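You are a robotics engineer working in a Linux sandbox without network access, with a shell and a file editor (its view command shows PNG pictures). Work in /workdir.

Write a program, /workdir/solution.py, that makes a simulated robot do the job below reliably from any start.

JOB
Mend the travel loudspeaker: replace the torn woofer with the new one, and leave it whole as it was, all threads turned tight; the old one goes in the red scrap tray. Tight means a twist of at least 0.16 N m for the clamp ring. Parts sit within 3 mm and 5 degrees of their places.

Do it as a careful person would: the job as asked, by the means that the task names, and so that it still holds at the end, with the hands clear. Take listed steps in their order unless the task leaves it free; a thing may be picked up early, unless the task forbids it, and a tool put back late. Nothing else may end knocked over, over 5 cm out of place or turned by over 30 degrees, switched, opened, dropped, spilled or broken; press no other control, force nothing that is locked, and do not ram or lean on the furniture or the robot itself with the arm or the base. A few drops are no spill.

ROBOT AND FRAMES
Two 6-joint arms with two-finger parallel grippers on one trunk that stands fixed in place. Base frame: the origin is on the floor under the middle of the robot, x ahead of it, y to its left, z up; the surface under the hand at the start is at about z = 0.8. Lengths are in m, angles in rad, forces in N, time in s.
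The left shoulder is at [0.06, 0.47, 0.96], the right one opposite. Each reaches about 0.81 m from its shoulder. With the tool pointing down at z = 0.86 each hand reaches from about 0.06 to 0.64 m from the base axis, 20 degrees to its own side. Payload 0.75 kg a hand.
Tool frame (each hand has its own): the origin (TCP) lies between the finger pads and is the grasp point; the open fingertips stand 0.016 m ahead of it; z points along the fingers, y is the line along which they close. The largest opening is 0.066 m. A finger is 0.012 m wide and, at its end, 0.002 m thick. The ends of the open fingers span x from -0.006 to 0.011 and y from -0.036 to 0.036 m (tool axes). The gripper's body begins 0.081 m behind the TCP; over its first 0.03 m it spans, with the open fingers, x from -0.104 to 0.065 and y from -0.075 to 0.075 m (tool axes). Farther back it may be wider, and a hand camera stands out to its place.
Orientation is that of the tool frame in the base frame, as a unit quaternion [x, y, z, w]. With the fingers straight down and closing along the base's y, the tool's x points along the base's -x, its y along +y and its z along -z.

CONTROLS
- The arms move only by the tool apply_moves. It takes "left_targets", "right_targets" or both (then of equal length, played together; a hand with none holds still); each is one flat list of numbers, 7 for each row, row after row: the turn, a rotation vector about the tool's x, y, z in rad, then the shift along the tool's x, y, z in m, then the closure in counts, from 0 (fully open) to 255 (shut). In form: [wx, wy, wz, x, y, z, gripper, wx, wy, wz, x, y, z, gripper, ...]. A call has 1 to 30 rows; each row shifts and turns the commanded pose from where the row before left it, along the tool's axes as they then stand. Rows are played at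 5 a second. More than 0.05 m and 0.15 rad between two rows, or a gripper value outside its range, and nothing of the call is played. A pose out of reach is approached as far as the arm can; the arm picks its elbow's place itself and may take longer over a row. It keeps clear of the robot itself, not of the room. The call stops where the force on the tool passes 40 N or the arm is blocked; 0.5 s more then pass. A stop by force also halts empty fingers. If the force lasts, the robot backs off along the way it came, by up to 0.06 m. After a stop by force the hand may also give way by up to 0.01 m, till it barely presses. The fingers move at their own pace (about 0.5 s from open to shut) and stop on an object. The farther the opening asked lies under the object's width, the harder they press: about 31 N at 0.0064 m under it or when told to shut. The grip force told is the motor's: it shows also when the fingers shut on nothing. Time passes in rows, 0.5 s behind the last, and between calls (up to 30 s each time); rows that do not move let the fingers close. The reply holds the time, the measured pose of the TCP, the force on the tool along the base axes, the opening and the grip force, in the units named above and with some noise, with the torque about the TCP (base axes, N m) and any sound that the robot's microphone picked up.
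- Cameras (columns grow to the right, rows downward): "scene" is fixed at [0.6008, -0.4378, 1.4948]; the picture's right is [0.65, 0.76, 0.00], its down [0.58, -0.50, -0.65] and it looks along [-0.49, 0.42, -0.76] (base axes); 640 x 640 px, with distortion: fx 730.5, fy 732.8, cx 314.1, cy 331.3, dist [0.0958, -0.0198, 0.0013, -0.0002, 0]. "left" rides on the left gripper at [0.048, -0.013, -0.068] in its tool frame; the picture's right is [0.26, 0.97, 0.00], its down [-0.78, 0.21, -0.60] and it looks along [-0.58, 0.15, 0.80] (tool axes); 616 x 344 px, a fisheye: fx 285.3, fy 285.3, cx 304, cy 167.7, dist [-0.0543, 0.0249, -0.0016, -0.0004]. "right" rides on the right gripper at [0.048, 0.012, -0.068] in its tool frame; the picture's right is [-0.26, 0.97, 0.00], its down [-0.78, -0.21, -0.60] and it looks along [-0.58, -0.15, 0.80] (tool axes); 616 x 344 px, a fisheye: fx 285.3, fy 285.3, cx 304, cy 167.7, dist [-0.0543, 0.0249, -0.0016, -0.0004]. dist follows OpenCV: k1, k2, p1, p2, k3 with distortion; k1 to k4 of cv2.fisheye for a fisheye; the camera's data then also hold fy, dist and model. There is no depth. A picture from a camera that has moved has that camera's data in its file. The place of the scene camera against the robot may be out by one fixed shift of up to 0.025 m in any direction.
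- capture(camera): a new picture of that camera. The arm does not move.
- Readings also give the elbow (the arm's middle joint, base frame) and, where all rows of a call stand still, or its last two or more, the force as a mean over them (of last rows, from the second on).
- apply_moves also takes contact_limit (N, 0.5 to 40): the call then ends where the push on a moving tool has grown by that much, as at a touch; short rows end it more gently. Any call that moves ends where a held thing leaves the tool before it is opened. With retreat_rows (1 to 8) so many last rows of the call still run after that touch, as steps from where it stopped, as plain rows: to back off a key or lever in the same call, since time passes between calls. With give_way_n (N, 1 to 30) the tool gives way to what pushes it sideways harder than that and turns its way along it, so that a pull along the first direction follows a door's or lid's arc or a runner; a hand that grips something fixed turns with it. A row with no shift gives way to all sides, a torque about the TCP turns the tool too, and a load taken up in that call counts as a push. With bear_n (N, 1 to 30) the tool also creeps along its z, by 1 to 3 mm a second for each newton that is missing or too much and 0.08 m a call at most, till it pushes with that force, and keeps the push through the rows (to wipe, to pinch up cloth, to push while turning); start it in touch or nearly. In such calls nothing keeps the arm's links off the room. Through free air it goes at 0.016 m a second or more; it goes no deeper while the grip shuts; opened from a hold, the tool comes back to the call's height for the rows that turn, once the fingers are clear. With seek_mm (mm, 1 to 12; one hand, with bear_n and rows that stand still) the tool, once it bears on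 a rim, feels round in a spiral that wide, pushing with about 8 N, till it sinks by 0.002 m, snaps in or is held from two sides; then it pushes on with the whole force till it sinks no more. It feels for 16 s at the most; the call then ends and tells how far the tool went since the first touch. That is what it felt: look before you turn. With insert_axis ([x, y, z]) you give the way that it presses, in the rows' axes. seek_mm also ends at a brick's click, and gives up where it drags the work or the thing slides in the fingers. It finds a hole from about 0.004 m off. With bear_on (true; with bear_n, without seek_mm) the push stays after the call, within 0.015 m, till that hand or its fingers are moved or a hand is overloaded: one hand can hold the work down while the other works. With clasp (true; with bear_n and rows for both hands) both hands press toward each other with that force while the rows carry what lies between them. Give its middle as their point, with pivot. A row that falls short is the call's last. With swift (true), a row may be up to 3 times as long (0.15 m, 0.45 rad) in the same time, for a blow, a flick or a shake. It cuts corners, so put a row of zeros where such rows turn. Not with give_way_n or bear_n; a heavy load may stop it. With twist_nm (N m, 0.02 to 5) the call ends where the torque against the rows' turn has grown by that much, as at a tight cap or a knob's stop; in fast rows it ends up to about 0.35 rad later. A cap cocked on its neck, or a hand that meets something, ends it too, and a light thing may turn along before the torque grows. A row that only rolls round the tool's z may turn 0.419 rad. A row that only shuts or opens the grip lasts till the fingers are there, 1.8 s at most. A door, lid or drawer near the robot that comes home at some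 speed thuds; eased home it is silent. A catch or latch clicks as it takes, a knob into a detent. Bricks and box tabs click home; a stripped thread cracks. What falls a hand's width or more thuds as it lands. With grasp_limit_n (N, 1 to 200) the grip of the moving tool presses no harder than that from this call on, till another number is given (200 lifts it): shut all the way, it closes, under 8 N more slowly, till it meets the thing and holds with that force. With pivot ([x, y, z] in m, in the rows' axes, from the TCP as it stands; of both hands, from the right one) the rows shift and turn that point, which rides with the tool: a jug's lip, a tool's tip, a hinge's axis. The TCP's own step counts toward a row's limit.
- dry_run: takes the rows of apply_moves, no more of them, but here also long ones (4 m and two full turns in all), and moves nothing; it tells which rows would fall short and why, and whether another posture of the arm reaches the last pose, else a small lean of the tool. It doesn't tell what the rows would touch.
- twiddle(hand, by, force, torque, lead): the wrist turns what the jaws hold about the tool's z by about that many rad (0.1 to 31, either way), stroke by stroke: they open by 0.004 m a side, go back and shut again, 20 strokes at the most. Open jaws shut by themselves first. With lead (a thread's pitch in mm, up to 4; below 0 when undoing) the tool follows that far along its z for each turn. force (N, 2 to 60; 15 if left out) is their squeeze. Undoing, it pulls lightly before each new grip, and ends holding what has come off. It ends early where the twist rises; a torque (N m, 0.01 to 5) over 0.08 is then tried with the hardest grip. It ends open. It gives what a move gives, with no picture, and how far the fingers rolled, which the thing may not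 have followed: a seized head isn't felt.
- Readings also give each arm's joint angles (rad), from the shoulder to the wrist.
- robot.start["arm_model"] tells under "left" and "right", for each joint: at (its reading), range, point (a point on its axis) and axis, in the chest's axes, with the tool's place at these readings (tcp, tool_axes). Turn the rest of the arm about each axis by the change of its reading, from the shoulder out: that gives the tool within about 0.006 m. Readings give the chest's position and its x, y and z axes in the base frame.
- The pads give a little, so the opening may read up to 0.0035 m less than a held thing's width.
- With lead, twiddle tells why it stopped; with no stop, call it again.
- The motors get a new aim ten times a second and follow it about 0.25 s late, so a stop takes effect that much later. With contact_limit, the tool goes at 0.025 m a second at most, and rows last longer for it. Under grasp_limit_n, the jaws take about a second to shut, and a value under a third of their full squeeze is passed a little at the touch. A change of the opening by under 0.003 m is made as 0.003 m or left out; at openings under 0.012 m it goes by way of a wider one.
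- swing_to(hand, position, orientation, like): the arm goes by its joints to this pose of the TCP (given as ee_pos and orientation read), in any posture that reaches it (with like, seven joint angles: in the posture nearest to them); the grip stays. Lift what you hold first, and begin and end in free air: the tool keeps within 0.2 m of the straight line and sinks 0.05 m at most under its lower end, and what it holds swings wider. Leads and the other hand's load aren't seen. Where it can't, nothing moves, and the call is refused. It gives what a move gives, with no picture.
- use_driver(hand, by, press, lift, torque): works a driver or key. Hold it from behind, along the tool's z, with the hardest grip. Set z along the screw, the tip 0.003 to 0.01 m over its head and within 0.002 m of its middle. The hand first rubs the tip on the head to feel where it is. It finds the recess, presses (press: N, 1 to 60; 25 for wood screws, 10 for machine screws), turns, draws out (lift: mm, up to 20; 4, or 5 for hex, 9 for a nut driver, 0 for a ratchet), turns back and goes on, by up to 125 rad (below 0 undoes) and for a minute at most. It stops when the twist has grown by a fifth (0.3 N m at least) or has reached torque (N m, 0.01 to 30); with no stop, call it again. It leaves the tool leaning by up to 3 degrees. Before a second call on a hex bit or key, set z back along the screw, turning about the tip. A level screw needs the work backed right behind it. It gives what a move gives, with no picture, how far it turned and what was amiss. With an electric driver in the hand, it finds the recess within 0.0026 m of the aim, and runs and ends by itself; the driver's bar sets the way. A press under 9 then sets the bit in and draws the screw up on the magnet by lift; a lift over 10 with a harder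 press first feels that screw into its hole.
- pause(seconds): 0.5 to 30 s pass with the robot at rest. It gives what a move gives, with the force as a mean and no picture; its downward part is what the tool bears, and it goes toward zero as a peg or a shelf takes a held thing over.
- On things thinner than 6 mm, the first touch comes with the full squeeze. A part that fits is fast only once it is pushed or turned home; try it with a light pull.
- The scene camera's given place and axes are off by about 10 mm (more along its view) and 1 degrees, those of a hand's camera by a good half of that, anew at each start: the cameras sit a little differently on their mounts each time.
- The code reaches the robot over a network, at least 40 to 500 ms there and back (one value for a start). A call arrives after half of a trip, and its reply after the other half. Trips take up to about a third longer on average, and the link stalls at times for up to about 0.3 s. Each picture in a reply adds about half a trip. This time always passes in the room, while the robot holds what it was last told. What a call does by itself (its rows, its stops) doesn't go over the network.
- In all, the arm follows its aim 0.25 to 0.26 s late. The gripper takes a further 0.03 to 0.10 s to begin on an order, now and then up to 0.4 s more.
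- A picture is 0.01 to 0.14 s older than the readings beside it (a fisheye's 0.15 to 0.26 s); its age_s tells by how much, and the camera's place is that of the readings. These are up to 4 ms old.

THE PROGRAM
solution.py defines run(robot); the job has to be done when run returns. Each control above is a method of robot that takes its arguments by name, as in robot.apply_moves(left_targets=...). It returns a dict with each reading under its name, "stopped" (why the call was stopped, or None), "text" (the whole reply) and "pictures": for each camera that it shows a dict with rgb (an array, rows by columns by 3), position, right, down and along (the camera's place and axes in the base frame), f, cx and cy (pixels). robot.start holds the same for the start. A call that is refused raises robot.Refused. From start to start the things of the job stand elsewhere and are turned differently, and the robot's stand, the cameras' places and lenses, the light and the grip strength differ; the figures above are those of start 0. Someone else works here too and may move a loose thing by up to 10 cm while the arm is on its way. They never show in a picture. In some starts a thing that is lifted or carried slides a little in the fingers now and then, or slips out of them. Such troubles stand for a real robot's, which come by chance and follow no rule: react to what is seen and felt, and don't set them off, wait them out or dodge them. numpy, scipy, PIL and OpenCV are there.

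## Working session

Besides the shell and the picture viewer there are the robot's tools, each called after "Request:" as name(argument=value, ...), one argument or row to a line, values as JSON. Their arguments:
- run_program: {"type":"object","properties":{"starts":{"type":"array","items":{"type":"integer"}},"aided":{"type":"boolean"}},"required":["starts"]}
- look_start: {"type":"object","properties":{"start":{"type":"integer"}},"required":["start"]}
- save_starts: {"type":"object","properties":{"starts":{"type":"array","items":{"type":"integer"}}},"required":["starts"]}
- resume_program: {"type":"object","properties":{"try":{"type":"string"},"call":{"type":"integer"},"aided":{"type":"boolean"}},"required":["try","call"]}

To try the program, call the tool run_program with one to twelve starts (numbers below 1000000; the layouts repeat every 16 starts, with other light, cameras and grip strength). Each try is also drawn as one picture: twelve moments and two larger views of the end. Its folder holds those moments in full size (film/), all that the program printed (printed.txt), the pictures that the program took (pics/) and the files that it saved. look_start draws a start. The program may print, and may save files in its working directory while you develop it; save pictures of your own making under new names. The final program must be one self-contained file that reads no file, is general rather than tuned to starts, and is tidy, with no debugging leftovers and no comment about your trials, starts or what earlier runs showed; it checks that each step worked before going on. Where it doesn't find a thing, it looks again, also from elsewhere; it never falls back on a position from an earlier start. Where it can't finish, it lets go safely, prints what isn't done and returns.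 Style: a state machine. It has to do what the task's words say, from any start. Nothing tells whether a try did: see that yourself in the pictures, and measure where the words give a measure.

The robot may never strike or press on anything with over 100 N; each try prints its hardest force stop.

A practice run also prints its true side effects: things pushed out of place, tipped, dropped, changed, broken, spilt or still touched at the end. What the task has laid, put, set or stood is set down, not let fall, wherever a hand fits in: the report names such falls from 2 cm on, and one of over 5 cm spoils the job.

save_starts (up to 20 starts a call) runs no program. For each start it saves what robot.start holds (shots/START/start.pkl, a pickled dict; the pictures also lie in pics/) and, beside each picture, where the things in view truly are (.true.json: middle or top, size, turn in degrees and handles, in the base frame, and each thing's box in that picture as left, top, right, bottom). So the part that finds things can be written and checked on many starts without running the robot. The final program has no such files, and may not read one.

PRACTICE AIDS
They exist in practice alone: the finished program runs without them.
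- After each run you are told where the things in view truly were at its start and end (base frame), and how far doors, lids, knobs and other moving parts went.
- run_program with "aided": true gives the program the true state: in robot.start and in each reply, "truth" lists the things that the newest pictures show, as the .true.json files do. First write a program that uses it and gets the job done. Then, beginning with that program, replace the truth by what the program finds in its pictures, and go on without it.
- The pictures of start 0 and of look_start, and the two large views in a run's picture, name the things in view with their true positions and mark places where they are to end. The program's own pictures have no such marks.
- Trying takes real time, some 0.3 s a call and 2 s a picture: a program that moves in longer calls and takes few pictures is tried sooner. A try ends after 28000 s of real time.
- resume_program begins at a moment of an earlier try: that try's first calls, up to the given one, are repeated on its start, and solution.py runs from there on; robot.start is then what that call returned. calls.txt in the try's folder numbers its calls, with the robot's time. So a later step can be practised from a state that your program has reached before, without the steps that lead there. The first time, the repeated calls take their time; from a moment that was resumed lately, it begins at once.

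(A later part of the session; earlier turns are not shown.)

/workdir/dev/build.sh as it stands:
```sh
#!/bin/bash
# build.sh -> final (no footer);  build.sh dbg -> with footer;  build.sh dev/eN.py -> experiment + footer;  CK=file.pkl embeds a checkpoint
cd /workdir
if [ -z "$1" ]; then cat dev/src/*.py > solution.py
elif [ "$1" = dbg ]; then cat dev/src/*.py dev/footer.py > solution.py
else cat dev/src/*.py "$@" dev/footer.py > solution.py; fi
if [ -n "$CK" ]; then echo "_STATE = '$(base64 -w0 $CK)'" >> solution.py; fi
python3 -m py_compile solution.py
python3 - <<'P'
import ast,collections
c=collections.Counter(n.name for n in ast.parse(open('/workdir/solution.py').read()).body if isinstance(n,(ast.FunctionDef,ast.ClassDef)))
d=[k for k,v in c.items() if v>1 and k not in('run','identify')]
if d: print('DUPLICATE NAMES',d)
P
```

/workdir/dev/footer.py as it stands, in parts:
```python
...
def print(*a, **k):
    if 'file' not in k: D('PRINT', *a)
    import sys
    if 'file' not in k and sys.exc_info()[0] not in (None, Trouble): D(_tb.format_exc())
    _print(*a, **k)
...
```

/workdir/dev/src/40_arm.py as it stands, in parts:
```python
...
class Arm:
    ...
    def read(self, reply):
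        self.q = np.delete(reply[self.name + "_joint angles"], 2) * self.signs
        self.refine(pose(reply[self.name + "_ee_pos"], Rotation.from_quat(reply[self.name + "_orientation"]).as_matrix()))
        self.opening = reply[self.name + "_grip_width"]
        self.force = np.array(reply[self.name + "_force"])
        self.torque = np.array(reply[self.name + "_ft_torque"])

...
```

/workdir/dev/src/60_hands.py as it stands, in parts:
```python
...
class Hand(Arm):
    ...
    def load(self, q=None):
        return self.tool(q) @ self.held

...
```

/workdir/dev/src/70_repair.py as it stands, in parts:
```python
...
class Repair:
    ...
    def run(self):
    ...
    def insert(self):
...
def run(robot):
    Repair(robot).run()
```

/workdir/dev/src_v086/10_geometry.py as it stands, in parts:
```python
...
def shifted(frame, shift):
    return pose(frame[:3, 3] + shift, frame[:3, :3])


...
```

Request:
run_program(
  starts=[115,52,53,54,55,56,57,58,59,60,61,62],
  aided=true,
)

```text
start 115: the program ran to its end; ended at 607 s after 397 calls; force stops 0; side effects: none; picture: runs/091_start115/film.png
truly, at the start (base frame, m): travel loudspeaker middle [0.392, 0.09, 0.824], turned -43.0 degrees; new woofer middle [0.422, -0.028, 0.812], turned -83.0 degrees; clamp ring middle [0.369, 0.111, 0.851], turned -43.0 degrees; round grille middle [0.369, 0.111, 0.852], turned -43.0 degrees; torn woofer middle [0.369, 0.111, 0.843], turned -43.0 degrees; red scrap tray top [0.34, 0.24, 0.804], turned -87.0 degrees; scrap tray middle [0.34, 0.24, 0.812], turned -87.0 degrees; index card middle [0.59, 0.265, 0.801], turned 0.0 degrees; bottom cover middle [0.651, 0.0, 0.802], turned -88.0 degrees; screw tray middle [0.6, -0.305, 0.804],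 turned -90.0 degrees; fault note middle [0.66, 0.12, 0.802], turned -82.0 degrees; rubber stamp middle [0.695, 0.235, 0.833], turned -90.0 degrees
truly, at the end (base frame, m): travel loudspeaker middle [0.389, 0.089, 0.824], turned -46.0 degrees; new woofer middle [0.368, 0.11, 0.843], turned 11.0 degrees; clamp ring middle [0.368, 0.111, 0.851], turned 62.0 degrees; round grille middle [0.368, 0.111, 0.852], turned -45.0 degrees; torn woofer middle [0.343, 0.24, 0.816], turned -31.0 degrees; red scrap tray top [0.34, 0.24, 0.804], turned -87.0 degrees; scrap tray middle [0.34, 0.24, 0.812], turned -87.0 degrees; screw tray middle [0.6, -0.305, 0.804], turned -90.0 degrees; battery link middle [0.624, -0.339, 0.804], turned -82.0 degrees; laptop middle [0.663, -0.6, 0.813], turned -90.0 degrees; index card middle [0.59, 0.265, 0.801], turned 0.0 degrees; board screw middle [0.614, -0.278, 0.805], turned -50.0 degrees; board screw middle [0.63, -0.282, 0.805], turned 30.0 degrees; board screw middle [0.614, -0.259, 0.805], turned -90.0 degrees; laptop lid middle [0.661, -0.6, 0.802], turned to -0.0 degrees (shut 0.0, open 125.0); board screw middle [0.63, -0.263, 0.805], turned -10.0 degrees
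truly, parts that move: laptop lid turns from 0 (shut) to 125 (open) degrees: -0 at the start, -0 to -0 on the way, -0 at the end; glue drying box power key slides from 0 (shut) to 2 (open) mm: -0 at the start, -0 to -0 on the way, -0 at the end
The loudspeaker is mended.

start 52: the program ran to its end; ended at 776 s after 439 calls; force stops 0; side effects: none; picture: runs/091_start52/film.png
truly, at the start (base frame, m): travel loudspeaker middle [0.527, 0.093, 0.824], turned -115.0 degrees; new woofer middle [0.39, -0.08, 0.812], turned -119.0 degrees; clamp ring middle [0.54, 0.121, 0.851], turned -115.0 degrees; round grille middle [0.54, 0.121, 0.852], turned -115.0 degrees; torn woofer middle [0.54, 0.121, 0.843], turned -115.0 degrees; red scrap tray top [0.44, 0.24, 0.804], turned -87.0 degrees; scrap tray middle [0.44, 0.24, 0.812], turned -87.0 degrees
truly, at the end (base frame, m): travel loudspeaker middle [0.526, 0.094, 0.824], turned -116.0 degrees; new woofer middle [0.54, 0.121, 0.843], turned -103.0 degrees; clamp ring middle [0.539, 0.122, 0.851], turned -13.0 degrees; round grille middle [0.539, 0.122, 0.852], turned 125.0 degrees; torn woofer middle [0.444, 0.238, 0.816], turned -85.0 degrees; red scrap tray top [0.441, 0.239, 0.804], turned -87.0 degrees; scrap tray middle [0.441, 0.239, 0.812], turned -87.0 degrees
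truly, parts that move: glue drying box power key slides from 0 (shut) to 2 (open) mm: -0 at the start, -0 to -0 on the way, -0 at the end
set the grille on: the grille stands elsewhere than planned for
The loudspeaker is mended.

start 53: the program ran to its end; ended at 738 s after 405 calls; force stops 0; side effects: none; picture: runs/091_start53/film.png
truly, at the start (base frame, m): travel loudspeaker middle [0.327, -0.013, 0.824], turned -65.0 degrees; new woofer middle [0.236, -0.193, 0.812], turned -7.0 degrees; clamp ring middle [0.314, 0.015, 0.851], turned -65.0 degrees; round grille middle [0.314, 0.015, 0.852], turned -65.0 degrees; torn woofer middle [0.314, 0.015, 0.843], turned -65.0 degrees; red scrap tray top [0.29, 0.19, 0.804], turned -87.0 degrees; scrap tray middle [0.29, 0.19, 0.812], turned -87.0 degrees; index card middle [0.54, 0.215, 0.801], turned 0.0 degrees; fault note middle [0.61, 0.07, 0.802], turned -82.0 degrees; rubber stamp middle [0.645, 0.185, 0.833], turned -90.0 degrees; bottom cover middle [0.601, -0.05, 0.802], turned -88.0 degrees; ink pad middle [0.7, 0.245, 0.805], turned -90.0 degrees
truly, at the end (base frame, m): travel loudspeaker middle [0.324, -0.012, 0.824], turned -69.0 degrees; new woofer middle [0.313, 0.017, 0.843], turned -17.0 degrees; clamp ring middle [0.313, 0.017, 0.851], turned -89.0 degrees; round grille middle [0.313, 0.017, 0.852], turned -69.0 degrees; torn woofer middle [0.293, 0.188, 0.816], turned -30.0 degrees; red scrap tray top [0.29, 0.19, 0.804], turned -87.0 degrees; screw tray middle [0.55, -0.355, 0.804], turned -90.0 degrees; battery link middle [0.574, -0.389, 0.804], turned -82.0 degrees; scrap tray middle [0.29, 0.19, 0.812], turned -87.0 degrees; laptop middle [0.613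, -0.65, 0.813], turned -90.0 degrees; index card middle [0.54, 0.215, 0.801], turned 0.0 degrees; laptop lid middle [0.611, -0.65, 0.802], turned to -0.0 degrees (shut 0.0, open 125.0); right-channel speaker middle [0.652, -0.342, 0.805], turned -90.0 degrees; port board middle [0.682, -0.492, 0.817], turned -90.0 degrees; left-channel speaker middle [0.634, -0.703, 0.825], turned -59.0 degrees
truly, parts that move: laptop lid turns from 0 (shut) to 125 (open) degrees: -0 at the start, -0 to -0 on the way, -0 at the end; glue drying box power key slides from 0 (shut) to 2 (open) mm: -0 at the start, -0 to -0 on the way, -0 at the end
The loudspeaker is mended.

start 54: the program ran to its end; ended at 754 s after 419 calls; force stops 0; side effects: none; picture: runs/091_start54/film.png
truly, at the start (base frame, m): travel loudspeaker middle [0.36, -0.162, 0.824], turned -75.0 degrees; new woofer middle [0.262, -0.066, 0.812], turned 167.0 degrees; clamp ring middle [0.352, -0.132, 0.851], turned -75.0 degrees; round grille middle [0.352, -0.132, 0.852], turned -75.0 degrees; torn woofer middle [0.352, -0.132, 0.843], turned -75.0 degrees; red scrap tray top [0.326, 0.034, 0.804], turned 96.0 degrees; scrap tray middle [0.326, 0.034, 0.812], turned 96.0 degrees; screw tray middle [0.55, -0.355, 0.804], turned -90.0 degrees; battery link middle [0.574, -0.389, 0.804], turned -82.0 degrees; bottom cover middle [0.601, -0.05, 0.802], turned -88.0 degrees; fault note middle [0.61, 0.07, 0.802], turned -82.0 degrees; index card middle [0.54, 0.215, 0.801], turned 0.0 degrees; right-channel speaker middle [0.652, -0.342, 0.805], turned -90.0 degrees; rubber stamp middle [0.645, 0.185, 0.833], turned -90.0 degrees; port board middle [0.682, -0.492, 0.817],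 turned -90.0 degrees; laptop middle [0.613, -0.65, 0.813], turned -90.0 degrees
truly, at the end (base frame, m): travel loudspeaker middle [0.36, -0.163, 0.824], turned -74.0 degrees; new woofer middle [0.352, -0.132, 0.843], turned 163.0 degrees; clamp ring middle [0.351, -0.133, 0.851], turned -25.0 degrees; round grille middle [0.351, -0.133, 0.852], turned -74.0 degrees; torn woofer middle [0.324, 0.036, 0.816], turned -127.0 degrees; red scrap tray top [0.322, 0.037, 0.804], turned 96.0 degrees; screw tray middle [0.55, -0.355, 0.804], turned -90.0 degrees; battery link middle [0.574, -0.389, 0.804], turned -82.0 degrees; laptop middle [0.613, -0.65, 0.813], turned -90.0 degrees; laptop lid middle [0.611, -0.65, 0.802], turned to -0.0 degrees (shut 0.0, open 125.0); index card middle [0.54, 0.215, 0.801], turned 0.0 degrees; port board middle [0.682, -0.492, 0.817], turned -90.0 degrees; right-channel speaker middle [0.652, -0.342, 0.805], turned -90.0 degrees; left-channel speaker middle [0.634, -0.703, 0.825], turned -59.0 degrees
truly, parts that move: laptop lid turns from 0 (shut) to 125 (open) degrees: -0 at the start, -0 to -0 on the way, -0 at the end; glue drying box power key slides from 0 (shut) to 2 (open) mm: -0 at the start, -0 to -0 on the way, -0 at the end
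put the torn woofer in the scrap tray: the right arm was stopped in row 11 (right hand): the held thing left the tool
The loudspeaker is mended.

start 55: the program ran to its end; ended at 647 s after 395 calls; force stops 0; side effects: none; picture: runs/091_start55/film.png
truly, at the start (base frame, m): travel loudspeaker middle [0.281, -0.079, 0.824], turned -51.0 degrees; new woofer middle [0.247, -0.197, 0.812], turned 12.0 degrees; clamp ring middle [0.261, -0.055, 0.851], turned -51.0 degrees; round grille middle [0.261, -0.055, 0.852], turned -51.0 degrees; torn woofer middle [0.262, -0.055, 0.843], turned -51.0 degrees; red scrap tray top [0.29, 0.14, 0.804], turned -87.0 degrees; scrap tray middle [0.29, 0.14, 0.812], turned -87.0 degrees; screw tray middle [0.55, -0.405, 0.804], turned -90.0 degrees; bottom cover middle [0.601, -0.1, 0.802], turned -88.0 degrees; index card middle [0.54, 0.165, 0.801], turned 0.0 degrees; battery link middle [0.574, -0.439, 0.804], turned -82.0 degrees; right-channel speaker middle [0.652, -0.392, 0.805], turned -90.0 degrees; fault note middle [0.61, 0.02, 0.802], turned -82.0 degrees; rubber stamp middle [0.645, 0.135, 0.833], turned -90.0 degrees
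truly, at the end (base frame, m): travel loudspeaker middle [0.279, -0.081, 0.824], turned -56.0 degrees; new woofer middle [0.262, -0.056, 0.843], turned 13.0 degrees; clamp ring middle [0.262, -0.056, 0.851], turned -82.0 degrees; round grille middle [0.262, -0.056, 0.852], turned -55.0 degrees; torn woofer middle [0.292, 0.138, 0.816], turned -119.0 degrees; red scrap tray top [0.29, 0.14, 0.804], turned -87.0 degrees; screw tray middle [0.55, -0.405, 0.804], turned -90.0 degrees; battery link middle [0.574, -0.439, 0.804], turned -82.0 degrees; right-channel speaker middle [0.652, -0.392, 0.805], turned -90.0 degrees; laptop middle [0.613, -0.7, 0.813], turned -90.0 degrees; port board middle [0.682, -0.542, 0.817], turned -90.0 degrees; scrap tray middle [0.29, 0.14, 0.812], turned -87.0 degrees; laptop lid middle [0.611, -0.7, 0.802], turned to -0.0 degrees (shut 0.0, open 125.0); index card middle [0.54, 0.165, 0.801], turned 0.0 degrees
truly, parts that move: laptop lid turns from 0 (shut) to 125 (open) degrees: -0 at the start, -0 to -0 on the way, -0 at the end; glue drying box power key slides from 0 (shut) to 2 (open) mm: -0 at the start, -0 to -0 on the way, -0 at the end
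set the clamp ring on its thread: the clamp ring stands elsewhere than planned for
The loudspeaker is mended.

start 56: the program ran to its end; ended at 727 s after 409 calls; force stops 0; side effects: none; picture: runs/091_start56/film.png
truly, at the start (base frame, m): travel loudspeaker middle [0.359, -0.045, 0.824], turned -19.0 degrees; new woofer middle [0.354, -0.183, 0.812], turned 61.0 degrees; clamp ring middle [0.33, -0.035, 0.851], turned -19.0 degrees; round grille middle [0.33, -0.035, 0.852], turned -19.0 degrees; torn woofer middle [0.33, -0.035, 0.843], turned -19.0 degrees; red scrap tray top [0.29, 0.19, 0.804], turned -87.0 degrees; scrap tray middle [0.29, 0.19, 0.812], turned -87.0 degrees; screw tray middle [0.55, -0.355, 0.804], turned -90.0 degrees; battery link middle [0.574, -0.389, 0.804], turned -82.0 degrees; bottom cover middle [0.601, -0.05, 0.802], turned -88.0 degrees; right-channel speaker middle [0.652, -0.342, 0.805], turned -90.0 degrees; index card middle [0.54, 0.215, 0.801], turned 0.0 degrees; fault note middle [0.61, 0.07, 0.802], turned -82.0 degrees; star driver middle [0.775, -0.295, 0.872], turned -90.0 degrees
truly, at the end (base frame, m): travel loudspeaker middle [0.358, -0.046, 0.824], turned -21.0 degrees; new woofer middle [0.329, -0.034, 0.843], turned 71.0 degrees; clamp ring middle [0.329, -0.035, 0.851], turned 63.0 degrees; round grille middle [0.329, -0.035, 0.852], turned -19.0 degrees; torn woofer middle [0.293, 0.187, 0.816], turned -120.0 degrees; red scrap tray top [0.29, 0.19, 0.804], turned -87.0 degrees; screw tray middle [0.55, -0.355, 0.804], turned -90.0 degrees; scrap tray middle [0.29, 0.19, 0.812], turned -87.0 degrees; laptop middle [0.613, -0.65, 0.813], turned -90.0 degrees;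 laptop lid middle [0.611, -0.65, 0.802], turned to -0.0 degrees (shut 0.0, open 125.0); right-channel speaker middle [0.652, -0.342, 0.805], turned -90.0 degrees; port board middle [0.682, -0.492, 0.817], turned -90.0 degrees; index card middle [0.54, 0.215, 0.801], turned 0.0 degrees; left-channel speaker middle [0.634, -0.703, 0.825], turned -59.0 degrees
truly, parts that move: laptop lid turns from 0 (shut) to 125 (open) degrees: -0 at the start, -0 to -0 on the way, -0 at the end; glue drying box power key slides from 0 (shut) to 2 (open) mm: -0 at the start, -0 to -0 on the way, -0 at the end
The loudspeaker is mended.

start 57: the program ran to its end; ended at 814 s after 429 calls; force stops 0; side effects: none; picture: runs/091_start57/film.png
truly, at the start (base frame, m): travel loudspeaker middle [0.503, 0.066, 0.824], turned -94.0 degrees; new woofer middle [0.41, -0.143, 0.812], turned 23.0 degrees; clamp ring middle [0.505, 0.097, 0.851], turned -94.0 degrees; round grille middle [0.505, 0.097, 0.852], turned -94.0 degrees; torn woofer middle [0.505, 0.097, 0.843], turned -94.0 degrees; red scrap tray top [0.39, 0.19, 0.804], turned -87.0 degrees; scrap tray middle [0.39, 0.19, 0.812], turned -87.0 degrees; index card middle [0.64, 0.215, 0.801], turned 0.0 degrees
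truly, at the end (base frame, m): travel loudspeaker middle [0.487, 0.081, 0.824], turned -94.0 degrees; new woofer middle [0.49, 0.112, 0.843], turned 77.0 degrees; clamp ring middle [0.49, 0.112, 0.851], turned -43.0 degrees; round grille middle [0.49, 0.112, 0.852], turned -93.0 degrees; torn woofer middle [0.392, 0.188, 0.816], turned -60.0 degrees; red scrap tray top [0.391, 0.189, 0.804], turned -87.0 degrees; scrap tray middle [0.391, 0.189, 0.812], turned -87.0 degrees; screw tray middle [0.65, -0.355, 0.804], turned -90.0 degrees; laptop middle [0.713, -0.65, 0.813], turned -90.0 degrees
truly, parts that move: glue drying box power key slides from 0 (shut) to 2 (open) mm: -0 at the start, -0 to -0 on the way, -0 at the end
The loudspeaker is mended.

start 58: the program ran to its end; ended at 621 s after 399 calls; force stops 0; side effects: none; picture: runs/091_start58/film.png
truly, at the start (base frame, m): travel loudspeaker middle [0.297, -0.164, 0.824], turned -97.0 degrees; new woofer middle [0.456, -0.228, 0.812], turned 34.0 degrees; clamp ring middle [0.3, -0.133, 0.851], turned -97.0 degrees; round grille middle [0.3, -0.133, 0.852], turned -97.0 degrees; torn woofer middle [0.3, -0.133, 0.843], turned -97.0 degrees; red scrap tray top [0.427, -0.083, 0.804], turned 130.0 degrees; scrap tray middle [0.427, -0.083, 0.812], turned 130.0 degrees; index card middle [0.59, 0.065, 0.801], turned 0.0 degrees; fault note middle [0.66, -0.08, 0.802], turned -82.0 degrees; screw tray middle [0.6, -0.505, 0.804], turned -90.0 degrees
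truly, at the end (base frame, m): travel loudspeaker middle [0.297, -0.164, 0.824], turned -97.0 degrees; new woofer middle [0.301, -0.133, 0.843], turned 58.0 degrees; clamp ring middle [0.301, -0.133, 0.851], turned -112.0 degrees; round grille middle [0.301, -0.133, 0.852], turned -96.0 degrees; torn woofer middle [0.428, -0.084, 0.816], turned -90.0 degrees; red scrap tray top [0.427, -0.083, 0.804], turned 130.0 degrees; screw tray middle [0.6, -0.505, 0.804], turned -90.0 degrees; battery link middle [0.624, -0.539, 0.804], turned -82.0 degrees; right-channel speaker middle [0.702, -0.492, 0.805], turned -90.0 degrees
truly, parts that move: glue drying box power key slides from 0 (shut) to 2 (open) mm: -0 at the start, -0 to -0 on the way, -0 at the end
The loudspeaker is mended.

start 59: the program ran to its end; ended at 651 s after 412 calls; force stops 0; side effects: none; picture: runs/091_start59/film.png
truly, at the start (base frame, m): travel loudspeaker middle [0.324, 0.084, 0.824], turned -91.0 degrees; new woofer middle [0.441, 0.09, 0.812], turned 147.0 degrees; clamp ring middle [0.324, 0.115, 0.851], turned -91.0 degrees; round grille middle [0.324, 0.115, 0.852], turned -91.0 degrees; torn woofer middle [0.324, 0.115, 0.843], turned -91.0 degrees; red scrap tray top [0.34, 0.24, 0.804], turned -87.0 degrees; scrap tray middle [0.34, 0.24, 0.812], turned -87.0 degrees; bottom cover middle [0.651, 0.0, 0.802], turned -88.0 degrees; index card middle [0.59, 0.265, 0.801], turned 0.0 degrees; fault note middle [0.66, 0.12, 0.802], turned -82.0 degrees; screw tray middle [0.6, -0.305, 0.804], turned -90.0 degrees; rubber stamp middle [0.695, 0.235, 0.833], turned -90.0 degrees
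truly, at the end (base frame, m): travel loudspeaker middle [0.316, 0.086, 0.824], turned -104.0 degrees; new woofer middle [0.324, 0.115, 0.843], turned 130.0 degrees; clamp ring middle [0.324, 0.116, 0.851], turned -14.0 degrees; round grille middle [0.324, 0.116, 0.852], turned -105.0 degrees; torn woofer middle [0.343, 0.239, 0.816], turned -60.0 degrees; red scrap tray top [0.34, 0.24, 0.804], turned -87.0 degrees; scrap tray middle [0.34, 0.24, 0.812], turned -87.0 degrees; screw tray middle [0.6, -0.305, 0.804], turned -90.0 degrees; laptop middle [0.663, -0.6, 0.813], turned -90.0 degrees; battery link middle [0.624, -0.339, 0.804], turned -82.0 degrees; index card middle [0.59, 0.265, 0.801], turned 0.0 degrees; laptop lid middle [0.661, -0.6, 0.802], turned to -0.0 degrees (shut 0.0, open 125.0)
truly, parts that move: laptop lid turns from 0 (shut) to 125 (open) degrees: -0 at the start, -0 to -0 on the way, -0 at the end; glue drying box power key slides from 0 (shut) to 2 (open) mm: -0 at the start, -0 to -0 on the way, -0 at the end
put the new woofer in: the new woofer stands elsewhere than planned for
The loudspeaker is mended.

start 60: the program ran to its end; ended at 674 s after 402 calls; force stops 0; side effects: none; picture: runs/091_start60/film.png
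truly, at the start (base frame, m): travel loudspeaker middle [0.349, -0.016, 0.824], turned -83.0 degrees; new woofer middle [0.248, 0.019, 0.812], turned 157.0 degrees; clamp ring middle [0.345, 0.015, 0.851], turned -83.0 degrees; round grille middle [0.345, 0.015, 0.852], turned -83.0 degrees; torn woofer middle [0.345, 0.015, 0.843], turned -83.0 degrees; red scrap tray top [0.34, 0.14, 0.804], turned -87.0 degrees; scrap tray middle [0.34, 0.14, 0.812], turned -87.0 degrees; index card middle [0.59, 0.165, 0.801], turned 0.0 degrees
truly, at the end (base frame, m): travel loudspeaker middle [0.349, -0.017, 0.824], turned -82.0 degrees; new woofer middle [0.345, 0.014, 0.843], turned 163.0 degrees; clamp ring middle [0.345, 0.014, 0.851], turned -150.0 degrees; round grille middle [0.345, 0.014, 0.852], turned -82.0 degrees; torn woofer middle [0.342, 0.137, 0.816], turned -60.0 degrees; red scrap tray top [0.34, 0.14, 0.804], turned -87.0 degrees; screw tray middle [0.6, -0.405, 0.804], turned -90.0 degrees; battery link middle [0.624, -0.439, 0.804], turned -82.0 degrees; board screw middle [0.614, -0.378, 0.805], turned -50.0 degrees; board screw middle [0.614, -0.359, 0.805], turned -90.0 degrees; board screw middle [0.63, -0.363, 0.805], turned -10.0 degrees; scrap tray middle [0.34, 0.14, 0.812], turned -87.0 degrees; right-channel speaker middle [0.702, -0.392, 0.805], turned -90.0 degrees; laptop middle [0.663, -0.7, 0.813], turned -90.0 degrees
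truly, parts that move: glue drying box power key slides from 0 (shut) to 2 (open) mm: -0 at the start, -0 to -0 on the way, -0 at the end
The loudspeaker is mended.

start 61: the program ran to its end; ended at 824 s after 423 calls; force stops 0; side effects: none; picture: runs/091_start61/film.png
truly, at the start (base frame, m): travel loudspeaker middle [0.495, -0.091, 0.824], turned -46.0 degrees; new woofer middle [0.378, -0.041, 0.812], turned 29.0 degrees; clamp ring middle [0.474, -0.068, 0.851], turned -46.0 degrees; round grille middle [0.474, -0.068, 0.852], turned -46.0 degrees; torn woofer middle [0.474, -0.068, 0.843], turned -46.0 degrees; red scrap tray top [0.475, 0.15, 0.804], turned 71.0 degrees; scrap tray middle [0.475, 0.15, 0.812], turned 71.0 degrees; index card middle [0.69, 0.215, 0.801], turned 0.0 degrees
truly, at the end (base frame, m): travel loudspeaker middle [0.488, -0.098, 0.824], turned -44.0 degrees; new woofer middle [0.466, -0.076, 0.843], turned -24.0 degrees; clamp ring middle [0.465, -0.077, 0.851], turned 52.0 degrees; round grille middle [0.465, -0.077, 0.852], turned -44.0 degrees; torn woofer middle [0.476, 0.148, 0.816], turned 30.0 degrees; red scrap tray top [0.475, 0.15, 0.804], turned 71.0 degrees; scrap tray middle [0.475, 0.15, 0.812], turned 71.0 degrees; screw tray middle [0.7, -0.355, 0.804], turned -90.0 degrees
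The loudspeaker is mended.

start 62: the program ran to its end; ended at 852 s after 479 calls; force stops 0; side effects: none; picture: runs/091_start62/film.png
truly, at the start (base frame, m): travel loudspeaker middle [0.432, 0.021, 0.824], turned -139.0 degrees; new woofer middle [0.494, -0.107, 0.812], turned -63.0 degrees; clamp ring middle [0.456, 0.042, 0.851], turned -139.0 degrees; round grille middle [0.456, 0.042, 0.852], turned -139.0 degrees; torn woofer middle [0.456, 0.042, 0.843], turned -139.0 degrees; red scrap tray top [0.39, 0.24, 0.804], turned -87.0 degrees; scrap tray middle [0.39, 0.24, 0.812], turned -87.0 degrees; index card middle [0.64, 0.265, 0.801], turned 0.0 degrees
truly, at the end (base frame, m): travel loudspeaker middle [0.417, 0.041, 0.824], turned -137.0 degrees; new woofer middle [0.44, 0.062, 0.843], turned -80.0 degrees; clamp ring middle [0.44, 0.062, 0.851], turned -106.0 degrees; round grille middle [0.44, 0.062, 0.852], turned -137.0 degrees; torn woofer middle [0.392, 0.24, 0.816], turned -33.0 degrees; red scrap tray top [0.39, 0.24, 0.804], turned -87.0 degrees; scrap tray middle [0.39, 0.24, 0.812], turned -87.0 degrees; screw tray middle [0.65, -0.305, 0.804], turned -90.0 degrees; battery link middle [0.674, -0.339, 0.804], turned -82.0 degrees; laptop middle [0.713, -0.6, 0.813], turned -90.0 degrees; index card middle [0.64, 0.265, 0.801], turned 0.0 degrees; board screw middle [0.664, -0.278, 0.805], turned -50.0 degrees
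truly, parts that move: glue drying box power key slides from 0 (shut) to 2 (open) mm: -0 at the start, -0 to -0 on the way, -0 at the end
put the new woofer in: the new woofer stands elsewhere than planned for
The loudspeaker is mended.
```

```bash
cd /workdir; ls runs/091_start115/ck_*; cat > dev/e49.py <<'P'


def experiment(r):
    r.cell.case = shifted(r.cell.case, np.array([-0.026, 0.010, 0]))
    for h in r.hands: h.relax = lambda h=h: h.__dict__.pop('relax')
    r.run()
P
CK=$(ls runs/091_start115/ck_*TIGHTEN.pkl | head -1) dev/build.sh dev/e49.py
```

```text
runs/091_start115/ck_0002_SEARCH.pkl
runs/091_start115/ck_0003_CALIBRATE.pkl
runs/091_start115/ck_0018_PULL_GRILLE.pkl
runs/091_start115/ck_0055_UNSCREW.pkl
runs/091_start115/ck_0145_SCRAP.pkl
runs/091_start115/ck_0170_INSERT.pkl
runs/091_start115/ck_0207_SEAT_RING.pkl
runs/091_start115/ck_0245_TIGHTEN.pkl
runs/091_start115/ck_0348_FIT_GRILLE.pkl
runs/091_start115/ck_0380_PRESS_GRILLE.pkl
runs/091_start115/ck_0394_CHECK.pkl
```

Request:
resume_program(
  try="091_start115",
  call=245,
  aided=true,
)

```text
start 115: the program ran to its end; ended at 630 s after 170 calls; force stops 0; side effects: none; picture: runs/092_start115/film.png
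truly, at the start (base frame, m): travel loudspeaker middle [0.392, 0.09, 0.824], turned -43.0 degrees; new woofer middle [0.422, -0.028, 0.812], turned -83.0 degrees; clamp ring middle [0.369, 0.111, 0.851], turned -43.0 degrees; round grille middle [0.369, 0.111, 0.852], turned -43.0 degrees; torn woofer middle [0.369, 0.111, 0.843], turned -43.0 degrees; red scrap tray top [0.34, 0.24, 0.804], turned -87.0 degrees; scrap tray middle [0.34, 0.24, 0.812], turned -87.0 degrees; index card middle [0.59, 0.265, 0.801], turned 0.0 degrees; bottom cover middle [0.651, 0.0, 0.802], turned -88.0 degrees; screw tray middle [0.6, -0.305, 0.804], turned -90.0 degrees; fault note middle [0.66, 0.12, 0.802], turned -82.0 degrees; rubber stamp middle [0.695, 0.235, 0.833], turned -90.0 degrees
truly, at the end (base frame, m): travel loudspeaker middle [0.389, 0.089, 0.824], turned -46.0 degrees; new woofer middle [0.368, 0.111, 0.843], turned 10.0 degrees; clamp ring middle [0.368, 0.112, 0.851], turned 44.0 degrees; round grille middle [0.368, 0.112, 0.852], turned -46.0 degrees; torn woofer middle [0.343, 0.24, 0.816], turned -31.0 degrees; red scrap tray top [0.34, 0.24, 0.804], turned -87.0 degrees; scrap tray middle [0.34, 0.24, 0.812], turned -87.0 degrees; screw tray middle [0.6, -0.305, 0.804], turned -90.0 degrees; battery link middle [0.624, -0.339, 0.804], turned -82.0 degrees; laptop middle [0.663, -0.6, 0.813], turned -90.0 degrees; index card middle [0.59, 0.265, 0.801], turned 0.0 degrees; board screw middle [0.614, -0.278, 0.805], turned -50.0 degrees; board screw middle [0.63, -0.282, 0.805], turned 30.0 degrees; board screw middle [0.614, -0.259, 0.805], turned -90.0 degrees; laptop lid middle [0.661, -0.6, 0.802], turned to -0.0 degrees (shut 0.0, open 125.0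); board screw middle [0.63, -0.263, 0.805], turned -10.0 degrees
truly, parts that move: laptop lid turns from 0 (shut) to 125 (open) degrees: -0 at the start, -0 to -0 on the way, -0 at the end; glue drying box power key slides from 0 (shut) to 2 (open) mm: -0 at the start, -0 to -0 on the way, -0 at the end
turn the clamp ring tight: the loudspeaker is not where it was
The loudspeaker is mended.
```

```bash
cd /workdir; cat dev/ringyaw.py; for r in 091_start115 092_start115; do echo $r; sed -n '/===== TIGHTEN/,/===== FIT_GRILLE/p' runs/$r/dbg.txt | grep -E 'screw|friction|>>' | cut -c1-140; done
```

```text
# ringyaw.py PATTERNS: ring's yaw against the case from the last TIGHTEN's final turn to the end (aided logs)
import pickle,glob,re,os,sys,numpy as np
def T(r): return {t['name']:t for t in r.get('truth') or [] if 'centre' in t}
w=lambda a:(a+180)%360-180
for d in sorted(sum([glob.glob('/workdir/runs/'+p+'*') for p in sys.argv[1:]],[])):
    if not os.path.exists(d+'/log.pkl'): continue
    txt=open(d+'/dbg.txt').read().split('\n'); first=int(txt[0].split()[0][1:]); off=first if first>2 else 0
    sc=[l for l in txt if '] screw' in l]
    if not sc or not any('FIT_GRILLE' in l for l in txt): continue
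    n=int(sc[-1].split()[0][1:]); LOG=pickle.load(open(d+'/log.pkl','rb'))[0]; out=[]; last=None
    for i,(m,k,r) in enumerate(LOG,1+off):
        t=T(r)
        if i<n or 'clamp ring' not in t or 'travel loudspeaker' not in t: continue
        y=w(t['clamp ring']['yaw']-t['travel loudspeaker']['yaw'])
        if last is None: y0=y; last=y
        if abs(w(y-last))>=2: out.append(f'{i}:{w(y-y0):+.0f}'); last=y
    print(os.path.basename(d),n,'Tz',sc[-1].split()[6],'net',f'{w(y-y0):+.0f}',' '.join(out))
091_start115
[250 p43 t394] friction 0.021564767791412396
[266 p45 t426] screw 5.6 Tz 0.06 F 12.4 z 865.4 w 0.0493
[285 p47 t458] screw 5.6 Tz 0.02 F 12.4 z 865.6 w 0.05
[303 p49 t489] screw 5.6 Tz 0.01 F 10.7 z 863.0 w 0.05
[320 p51 t515]   >> apply_moves ['stopped in row 16 (left hand): the torque grew by the amount asked; the commanded pose is now the measured
[321 p51 t516] screw 5.6 Tz -0.02 F 0.0 z 864.5 w 0.0493
[338 p53 t535] screw 0.04 Tz 0.03 F 11.5 z 863.0 w 0.0493
[339 p53 t536] screw 0.04 Tz 0.24 F 11.7 z 862.8 w 0.0493
[340 p53 t537] screw 0.04 Tz 0.27 F 8.7 z 862.8 w 0.0493
[341 p53 t538] screw 0.04 Tz 0.3 F 8.9 z 862.9 w 0.0493
[342 p53 t539] screw 0.04 Tz 0.29 F 9.8 z 862.8 w 0.0493
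092_start115
[250 p0 t394] friction 0.047567804343947404
[264 p2 t415] friction 0.03655904218260713
[278 p4 t439] screw 5.6 Tz 0.06 F 13.3 z 866.0 w 0.0493
[295 p6 t473] screw 5.6 Tz -0.03 F 12.8 z 865.0 w 0.05
[315 p8 t506] screw 5.6 Tz 0.02 F 7.3 z 864.2 w 0.0497
[332 p10 t533]   >> apply_moves ['stopped in row 17 (left hand): the torque grew by the amount asked; the commanded pose is now the measured
[333 p10 t534] screw 5.6 Tz -0.02 F -0.5 z 861.8 w 0.0493
[350 p12 t553] screw 0.04 Tz 0.18 F 11.0 z 863.3 w 0.0504
[351 p12 t554] screw 0.04 Tz 0.2 F 13.1 z 863.3 w 0.0504
[352 p12 t555] screw 0.04 Tz 0.04 F 13.3 z 863.3 w 0.0504
[353 p12 t556] screw 0.04 Tz 0.06 F 12.8 z 863.3 w 0.0504
[354 p12 t557] screw 0.04 Tz 0.29 F 12.5 z 863.3 w 0.0504
[355 p12 t558] screw 0.04 Tz 0.28 F 11.5 z 863.3 w 0.0504
[356 p12 t559] screw 0.04 Tz 0.29 F 11.8 z 863.2 w 0.0504
[357 p12 t560] screw 0.04 Tz 0.44 F 8.0 z 863.2 w 0.0504
```

```bash
cd /workdir; cat > dev/ringtrace.py <<'P'
# ringtrace.py RUN from to: per call ring yaw against the case, ring z, case yaw, Tz
import pickle,glob,sys,numpy as np
d=glob.glob(f'/workdir/runs/{sys.argv[1]}*')[0]; LOG=pickle.load(open(d+'/log.pkl','rb'))[0]
first=int(open(d+'/dbg.txt').readline().split()[0][1:]); off=first if first>2 else 0
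w=lambda a:(a+180)%360-180; last=None
for i,(m,k,r) in enumerate(LOG,1+off):
    if not int(sys.argv[2])<=i<=int(sys.argv[3]): continue
    t={x['name']:x for x in r.get('truth') or [] if 'centre' in x}
    if 'clamp ring' not in t or 'travel loudspeaker' not in t: continue
    arm=k.get('hand') or k.get('camera') or ('left' if 'left_targets' in k else 'right')
    y=(w(t['clamp ring']['yaw']-t['travel loudspeaker']['yaw']),t['travel loudspeaker']['yaw'],t['clamp ring']['centre'][2])
    if y!=last and m!='capture': print(i,m[:5],'rel',y[0],'case',y[1],'z',y[2],'q5 %.2f'%r[arm+'_joint angles'][6],'Tz',r[arm+'_ft_torque'][2],'w',r[arm+'_grip_width'])
    if m!='capture': last=y
P
python3 dev/ringtrace.py 091_start115 244 400; echo; python3 dev/ringtrace.py 092_start115 244 420
```

```text
244 apply rel 105.0 case -43.0 z 0.856 q5 -1.25 Tz 0.0 w 0.0659
265 apply rel -113.0 case -44.0 z 0.855 q5 -1.00 Tz 0.07 w 0.0493
266 apply rel 145.0 case -44.0 z 0.854 q5 -2.78 Tz 0.06 w 0.0493
284 apply rel -72.0 case -45.0 z 0.853 q5 -1.02 Tz 0.04 w 0.05
285 apply rel -173.0 case -45.0 z 0.853 q5 -2.80 Tz 0.02 w 0.05
302 apply rel -31.0 case -46.0 z 0.852 q5 -1.01 Tz 0.06 w 0.05
303 apply rel -133.0 case -46.0 z 0.852 q5 -2.80 Tz 0.01 w 0.05
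320 apply rel 120.0 case -46.0 z 0.851 q5 0.88 Tz -0.18 w 0.0493
338 apply rel 118.0 case -46.0 z 0.851 q5 -0.04 Tz 0.03 w 0.0493
339 apply rel 116.0 case -46.0 z 0.851 q5 -0.07 Tz 0.24 w 0.0493
340 apply rel 113.0 case -46.0 z 0.851 q5 -0.12 Tz 0.27 w 0.0493
341 apply rel 111.0 case -46.0 z 0.851 q5 -0.16 Tz 0.3 w 0.0493
342 apply rel 108.0 case -46.0 z 0.851 q5 -0.20 Tz 0.29 w 0.0493

246 apply rel 105.0 case -43.0 z 0.856 q5 -1.28 Tz 0.03 w 0.0659
277 apply rel -114.0 case -43.0 z 0.855 q5 -1.02 Tz 0.07 w 0.0497
278 apply rel 143.0 case -43.0 z 0.854 q5 -2.79 Tz 0.06 w 0.0493
294 apply rel -73.0 case -44.0 z 0.853 q5 -1.00 Tz 0.07 w 0.05
295 apply rel -174.0 case -45.0 z 0.853 q5 -2.79 Tz -0.03 w 0.05
314 apply rel -33.0 case -45.0 z 0.852 q5 -1.01 Tz 0.03 w 0.0497
315 apply rel -135.0 case -45.0 z 0.852 q5 -2.79 Tz 0.02 w 0.0497
332 apply rel 108.0 case -46.0 z 0.851 q5 0.70 Tz -0.12 w 0.0493
350 apply rel 107.0 case -46.0 z 0.851 q5 -0.02 Tz 0.18 w 0.0504
351 apply rel 104.0 case -46.0 z 0.851 q5 -0.06 Tz 0.2 w 0.0504
352 apply rel 101.0 case -46.0 z 0.851 q5 -0.12 Tz 0.04 w 0.0504
353 apply rel 99.0 case -46.0 z 0.851 q5 -0.16 Tz 0.06 w 0.0504
354 apply rel 97.0 case -46.0 z 0.851 q5 -0.19 Tz 0.29 w 0.0504
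355 apply rel 94.0 case -46.0 z 0.851 q5 -0.23 Tz 0.28 w 0.0504
356 apply rel 92.0 case -46.0 z 0.851 q5 -0.28 Tz 0.29 w 0.0504
357 apply rel 89.0 case -46.0 z 0.851 q5 -0.32 Tz 0.44 w 0.0504
358 apply rel 90.0 case -46.0 z 0.851 q5 -0.32 Tz 0.01 w 0.0504
```

```bash
cd /workdir; cat > dev/ramps.py <<'P'
# ramps.py PATTERNS: the last try_twist of each run: reading (minus friction) @ degrees turned against the case since the twist stop; case spin
import pickle,glob,re,os,sys,numpy as np
def T(r): return {t['name']:t for t in r.get('truth') or [] if 'centre' in t}
w=lambda a:(a+180)%360-180
for d in sorted(sum([glob.glob('/workdir/runs/'+p+'*') for p in sys.argv[1:]],[])):
    if not os.path.exists(d+'/log.pkl'): continue
    txt=open(d+'/dbg.txt').read().split('\n'); first=int(txt[0].split()[0][1:]); off=first if first>2 else 0
    sc=[l for l in txt if '] screw' in l]; fr=[float(l.split()[-1]) for l in txt if '] friction' in l]
    if not sc or not fr: continue
    seq=[]
    for l in sc[::-1]:
        if l.split()[4] not in('0.04','0.05'): break
        seq.insert(0,int(l.split()[0][1:]))
    if not seq: continue
    LOG=pickle.load(open(d+'/log.pkl','rb'))[0]; R=lambda n:LOG[n-1-off][2]
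    def rel(n): t=T(R(n)); return w(t['clamp ring']['yaw']-t['travel loudspeaker']['yaw']),t['travel loudspeaker']['yaw']
    try:
        y0,c0=rel(seq[0]-1); arm='left' if 'left_targets' in LOG[seq[0]-1-off][1] else 'right'
        print(os.path.basename(d).replace('_start','/'),'f%.2f'%fr[-1],' '.join('%d@%d'%(round(100*R(n)[arm+'_ft_torque'][2]),-w(rel(n)[0]-y0)) for n in seq),'spin %d'%-w(rel(seq[-1])[1]-c0))
    except KeyError: pass
P
python3 dev/ramps.py 086 091 092
```

```text
086/40 f0.03 23@2 28@4 0@8 6@10 34@12 33@14 46@16 spin 0
086/41 f0.03 20@2 6@5 24@7 28@9 28@11 32@13 27@15 spin 0
086/42 f0.01 22@1 25@3 24@5 29@8 28@10 spin 0
086/43 f0.04 22@2 28@4 4@7 5@10 28@12 49@12 37@11 spin 4
086/44 f0.03 27@1 31@3 34@5 24@5 27@5 spin 0
086/45 f0.03 26@1 28@4 30@6 33@8 spin 0
086/46 f0.04 18@1 20@4 27@6 22@9 28@11 30@13 29@16 spin 0
086/47 f0.03 22@2 30@4 29@6 18@6 33@8 27@11 spin 0
086/48 f0.04 11@2 4@5 6@7 3@10 5@13 39@14 39@14 36@14 35@14 spin 4
086/49 f0.02 19@0 4@2 5@4 33@6 42@8 43@8 38@7 spin 4
086/50 f0.04 23@0 0@0 22@0 5@3 8@5 21@6 9@9 8@12 3@14 19@16 30@17 45@17 45@17 38@16 spin 8
086/51 f0.05 6@3 6@5 3@8 6@10 31@12 13@12 28@12 36@12 49@12 spin 2
091/115 f0.02 3@2 24@4 27@7 30@9 29@12 spin 0
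091/52 f0.05 17@1 19@1 27@3 27@6 27@8 5@12 22@14 47@14 spin 1
091/53 f0.04 5@2 4@5 1@7 42@9 44@9 43@10 40@9 spin 4
091/54 f0.05 22@1 28@4 30@6 32@9 32@11 spin 0
091/55 f0.04 41@0 44@-1 43@0 33@-1 spin 5
091/56 f0.03 20@1 23@2 30@5 31@7 3@11 8@13 34@14 36@14 spin 2
091/57 f0.01 20@1 20@3 26@6 29@9 28@11 33@13 spin 0
091/58 f0.04 21@1 22@3 27@5 28@8 27@10 30@12 spin 0
091/59 f0.07 7@2 37@3 45@3 44@3 29@3 spin 6
091/60 f0.03 11@0 28@1 31@4 34@6 33@9 spin 0
091/61 f0.02 26@2 5@5 4@8 30@9 32@11 35@14 spin 0
091/62 f0.04 22@2 23@4 27@7 25@9 28@12 34@14 33@17 spin 0
092/115 f0.04 18@1 20@4 4@7 6@9 29@11 28@14 29@16 44@19 spin 0
```

```bash
cd /workdir; dev/build.sh dbg
```

```text
(no output)
```

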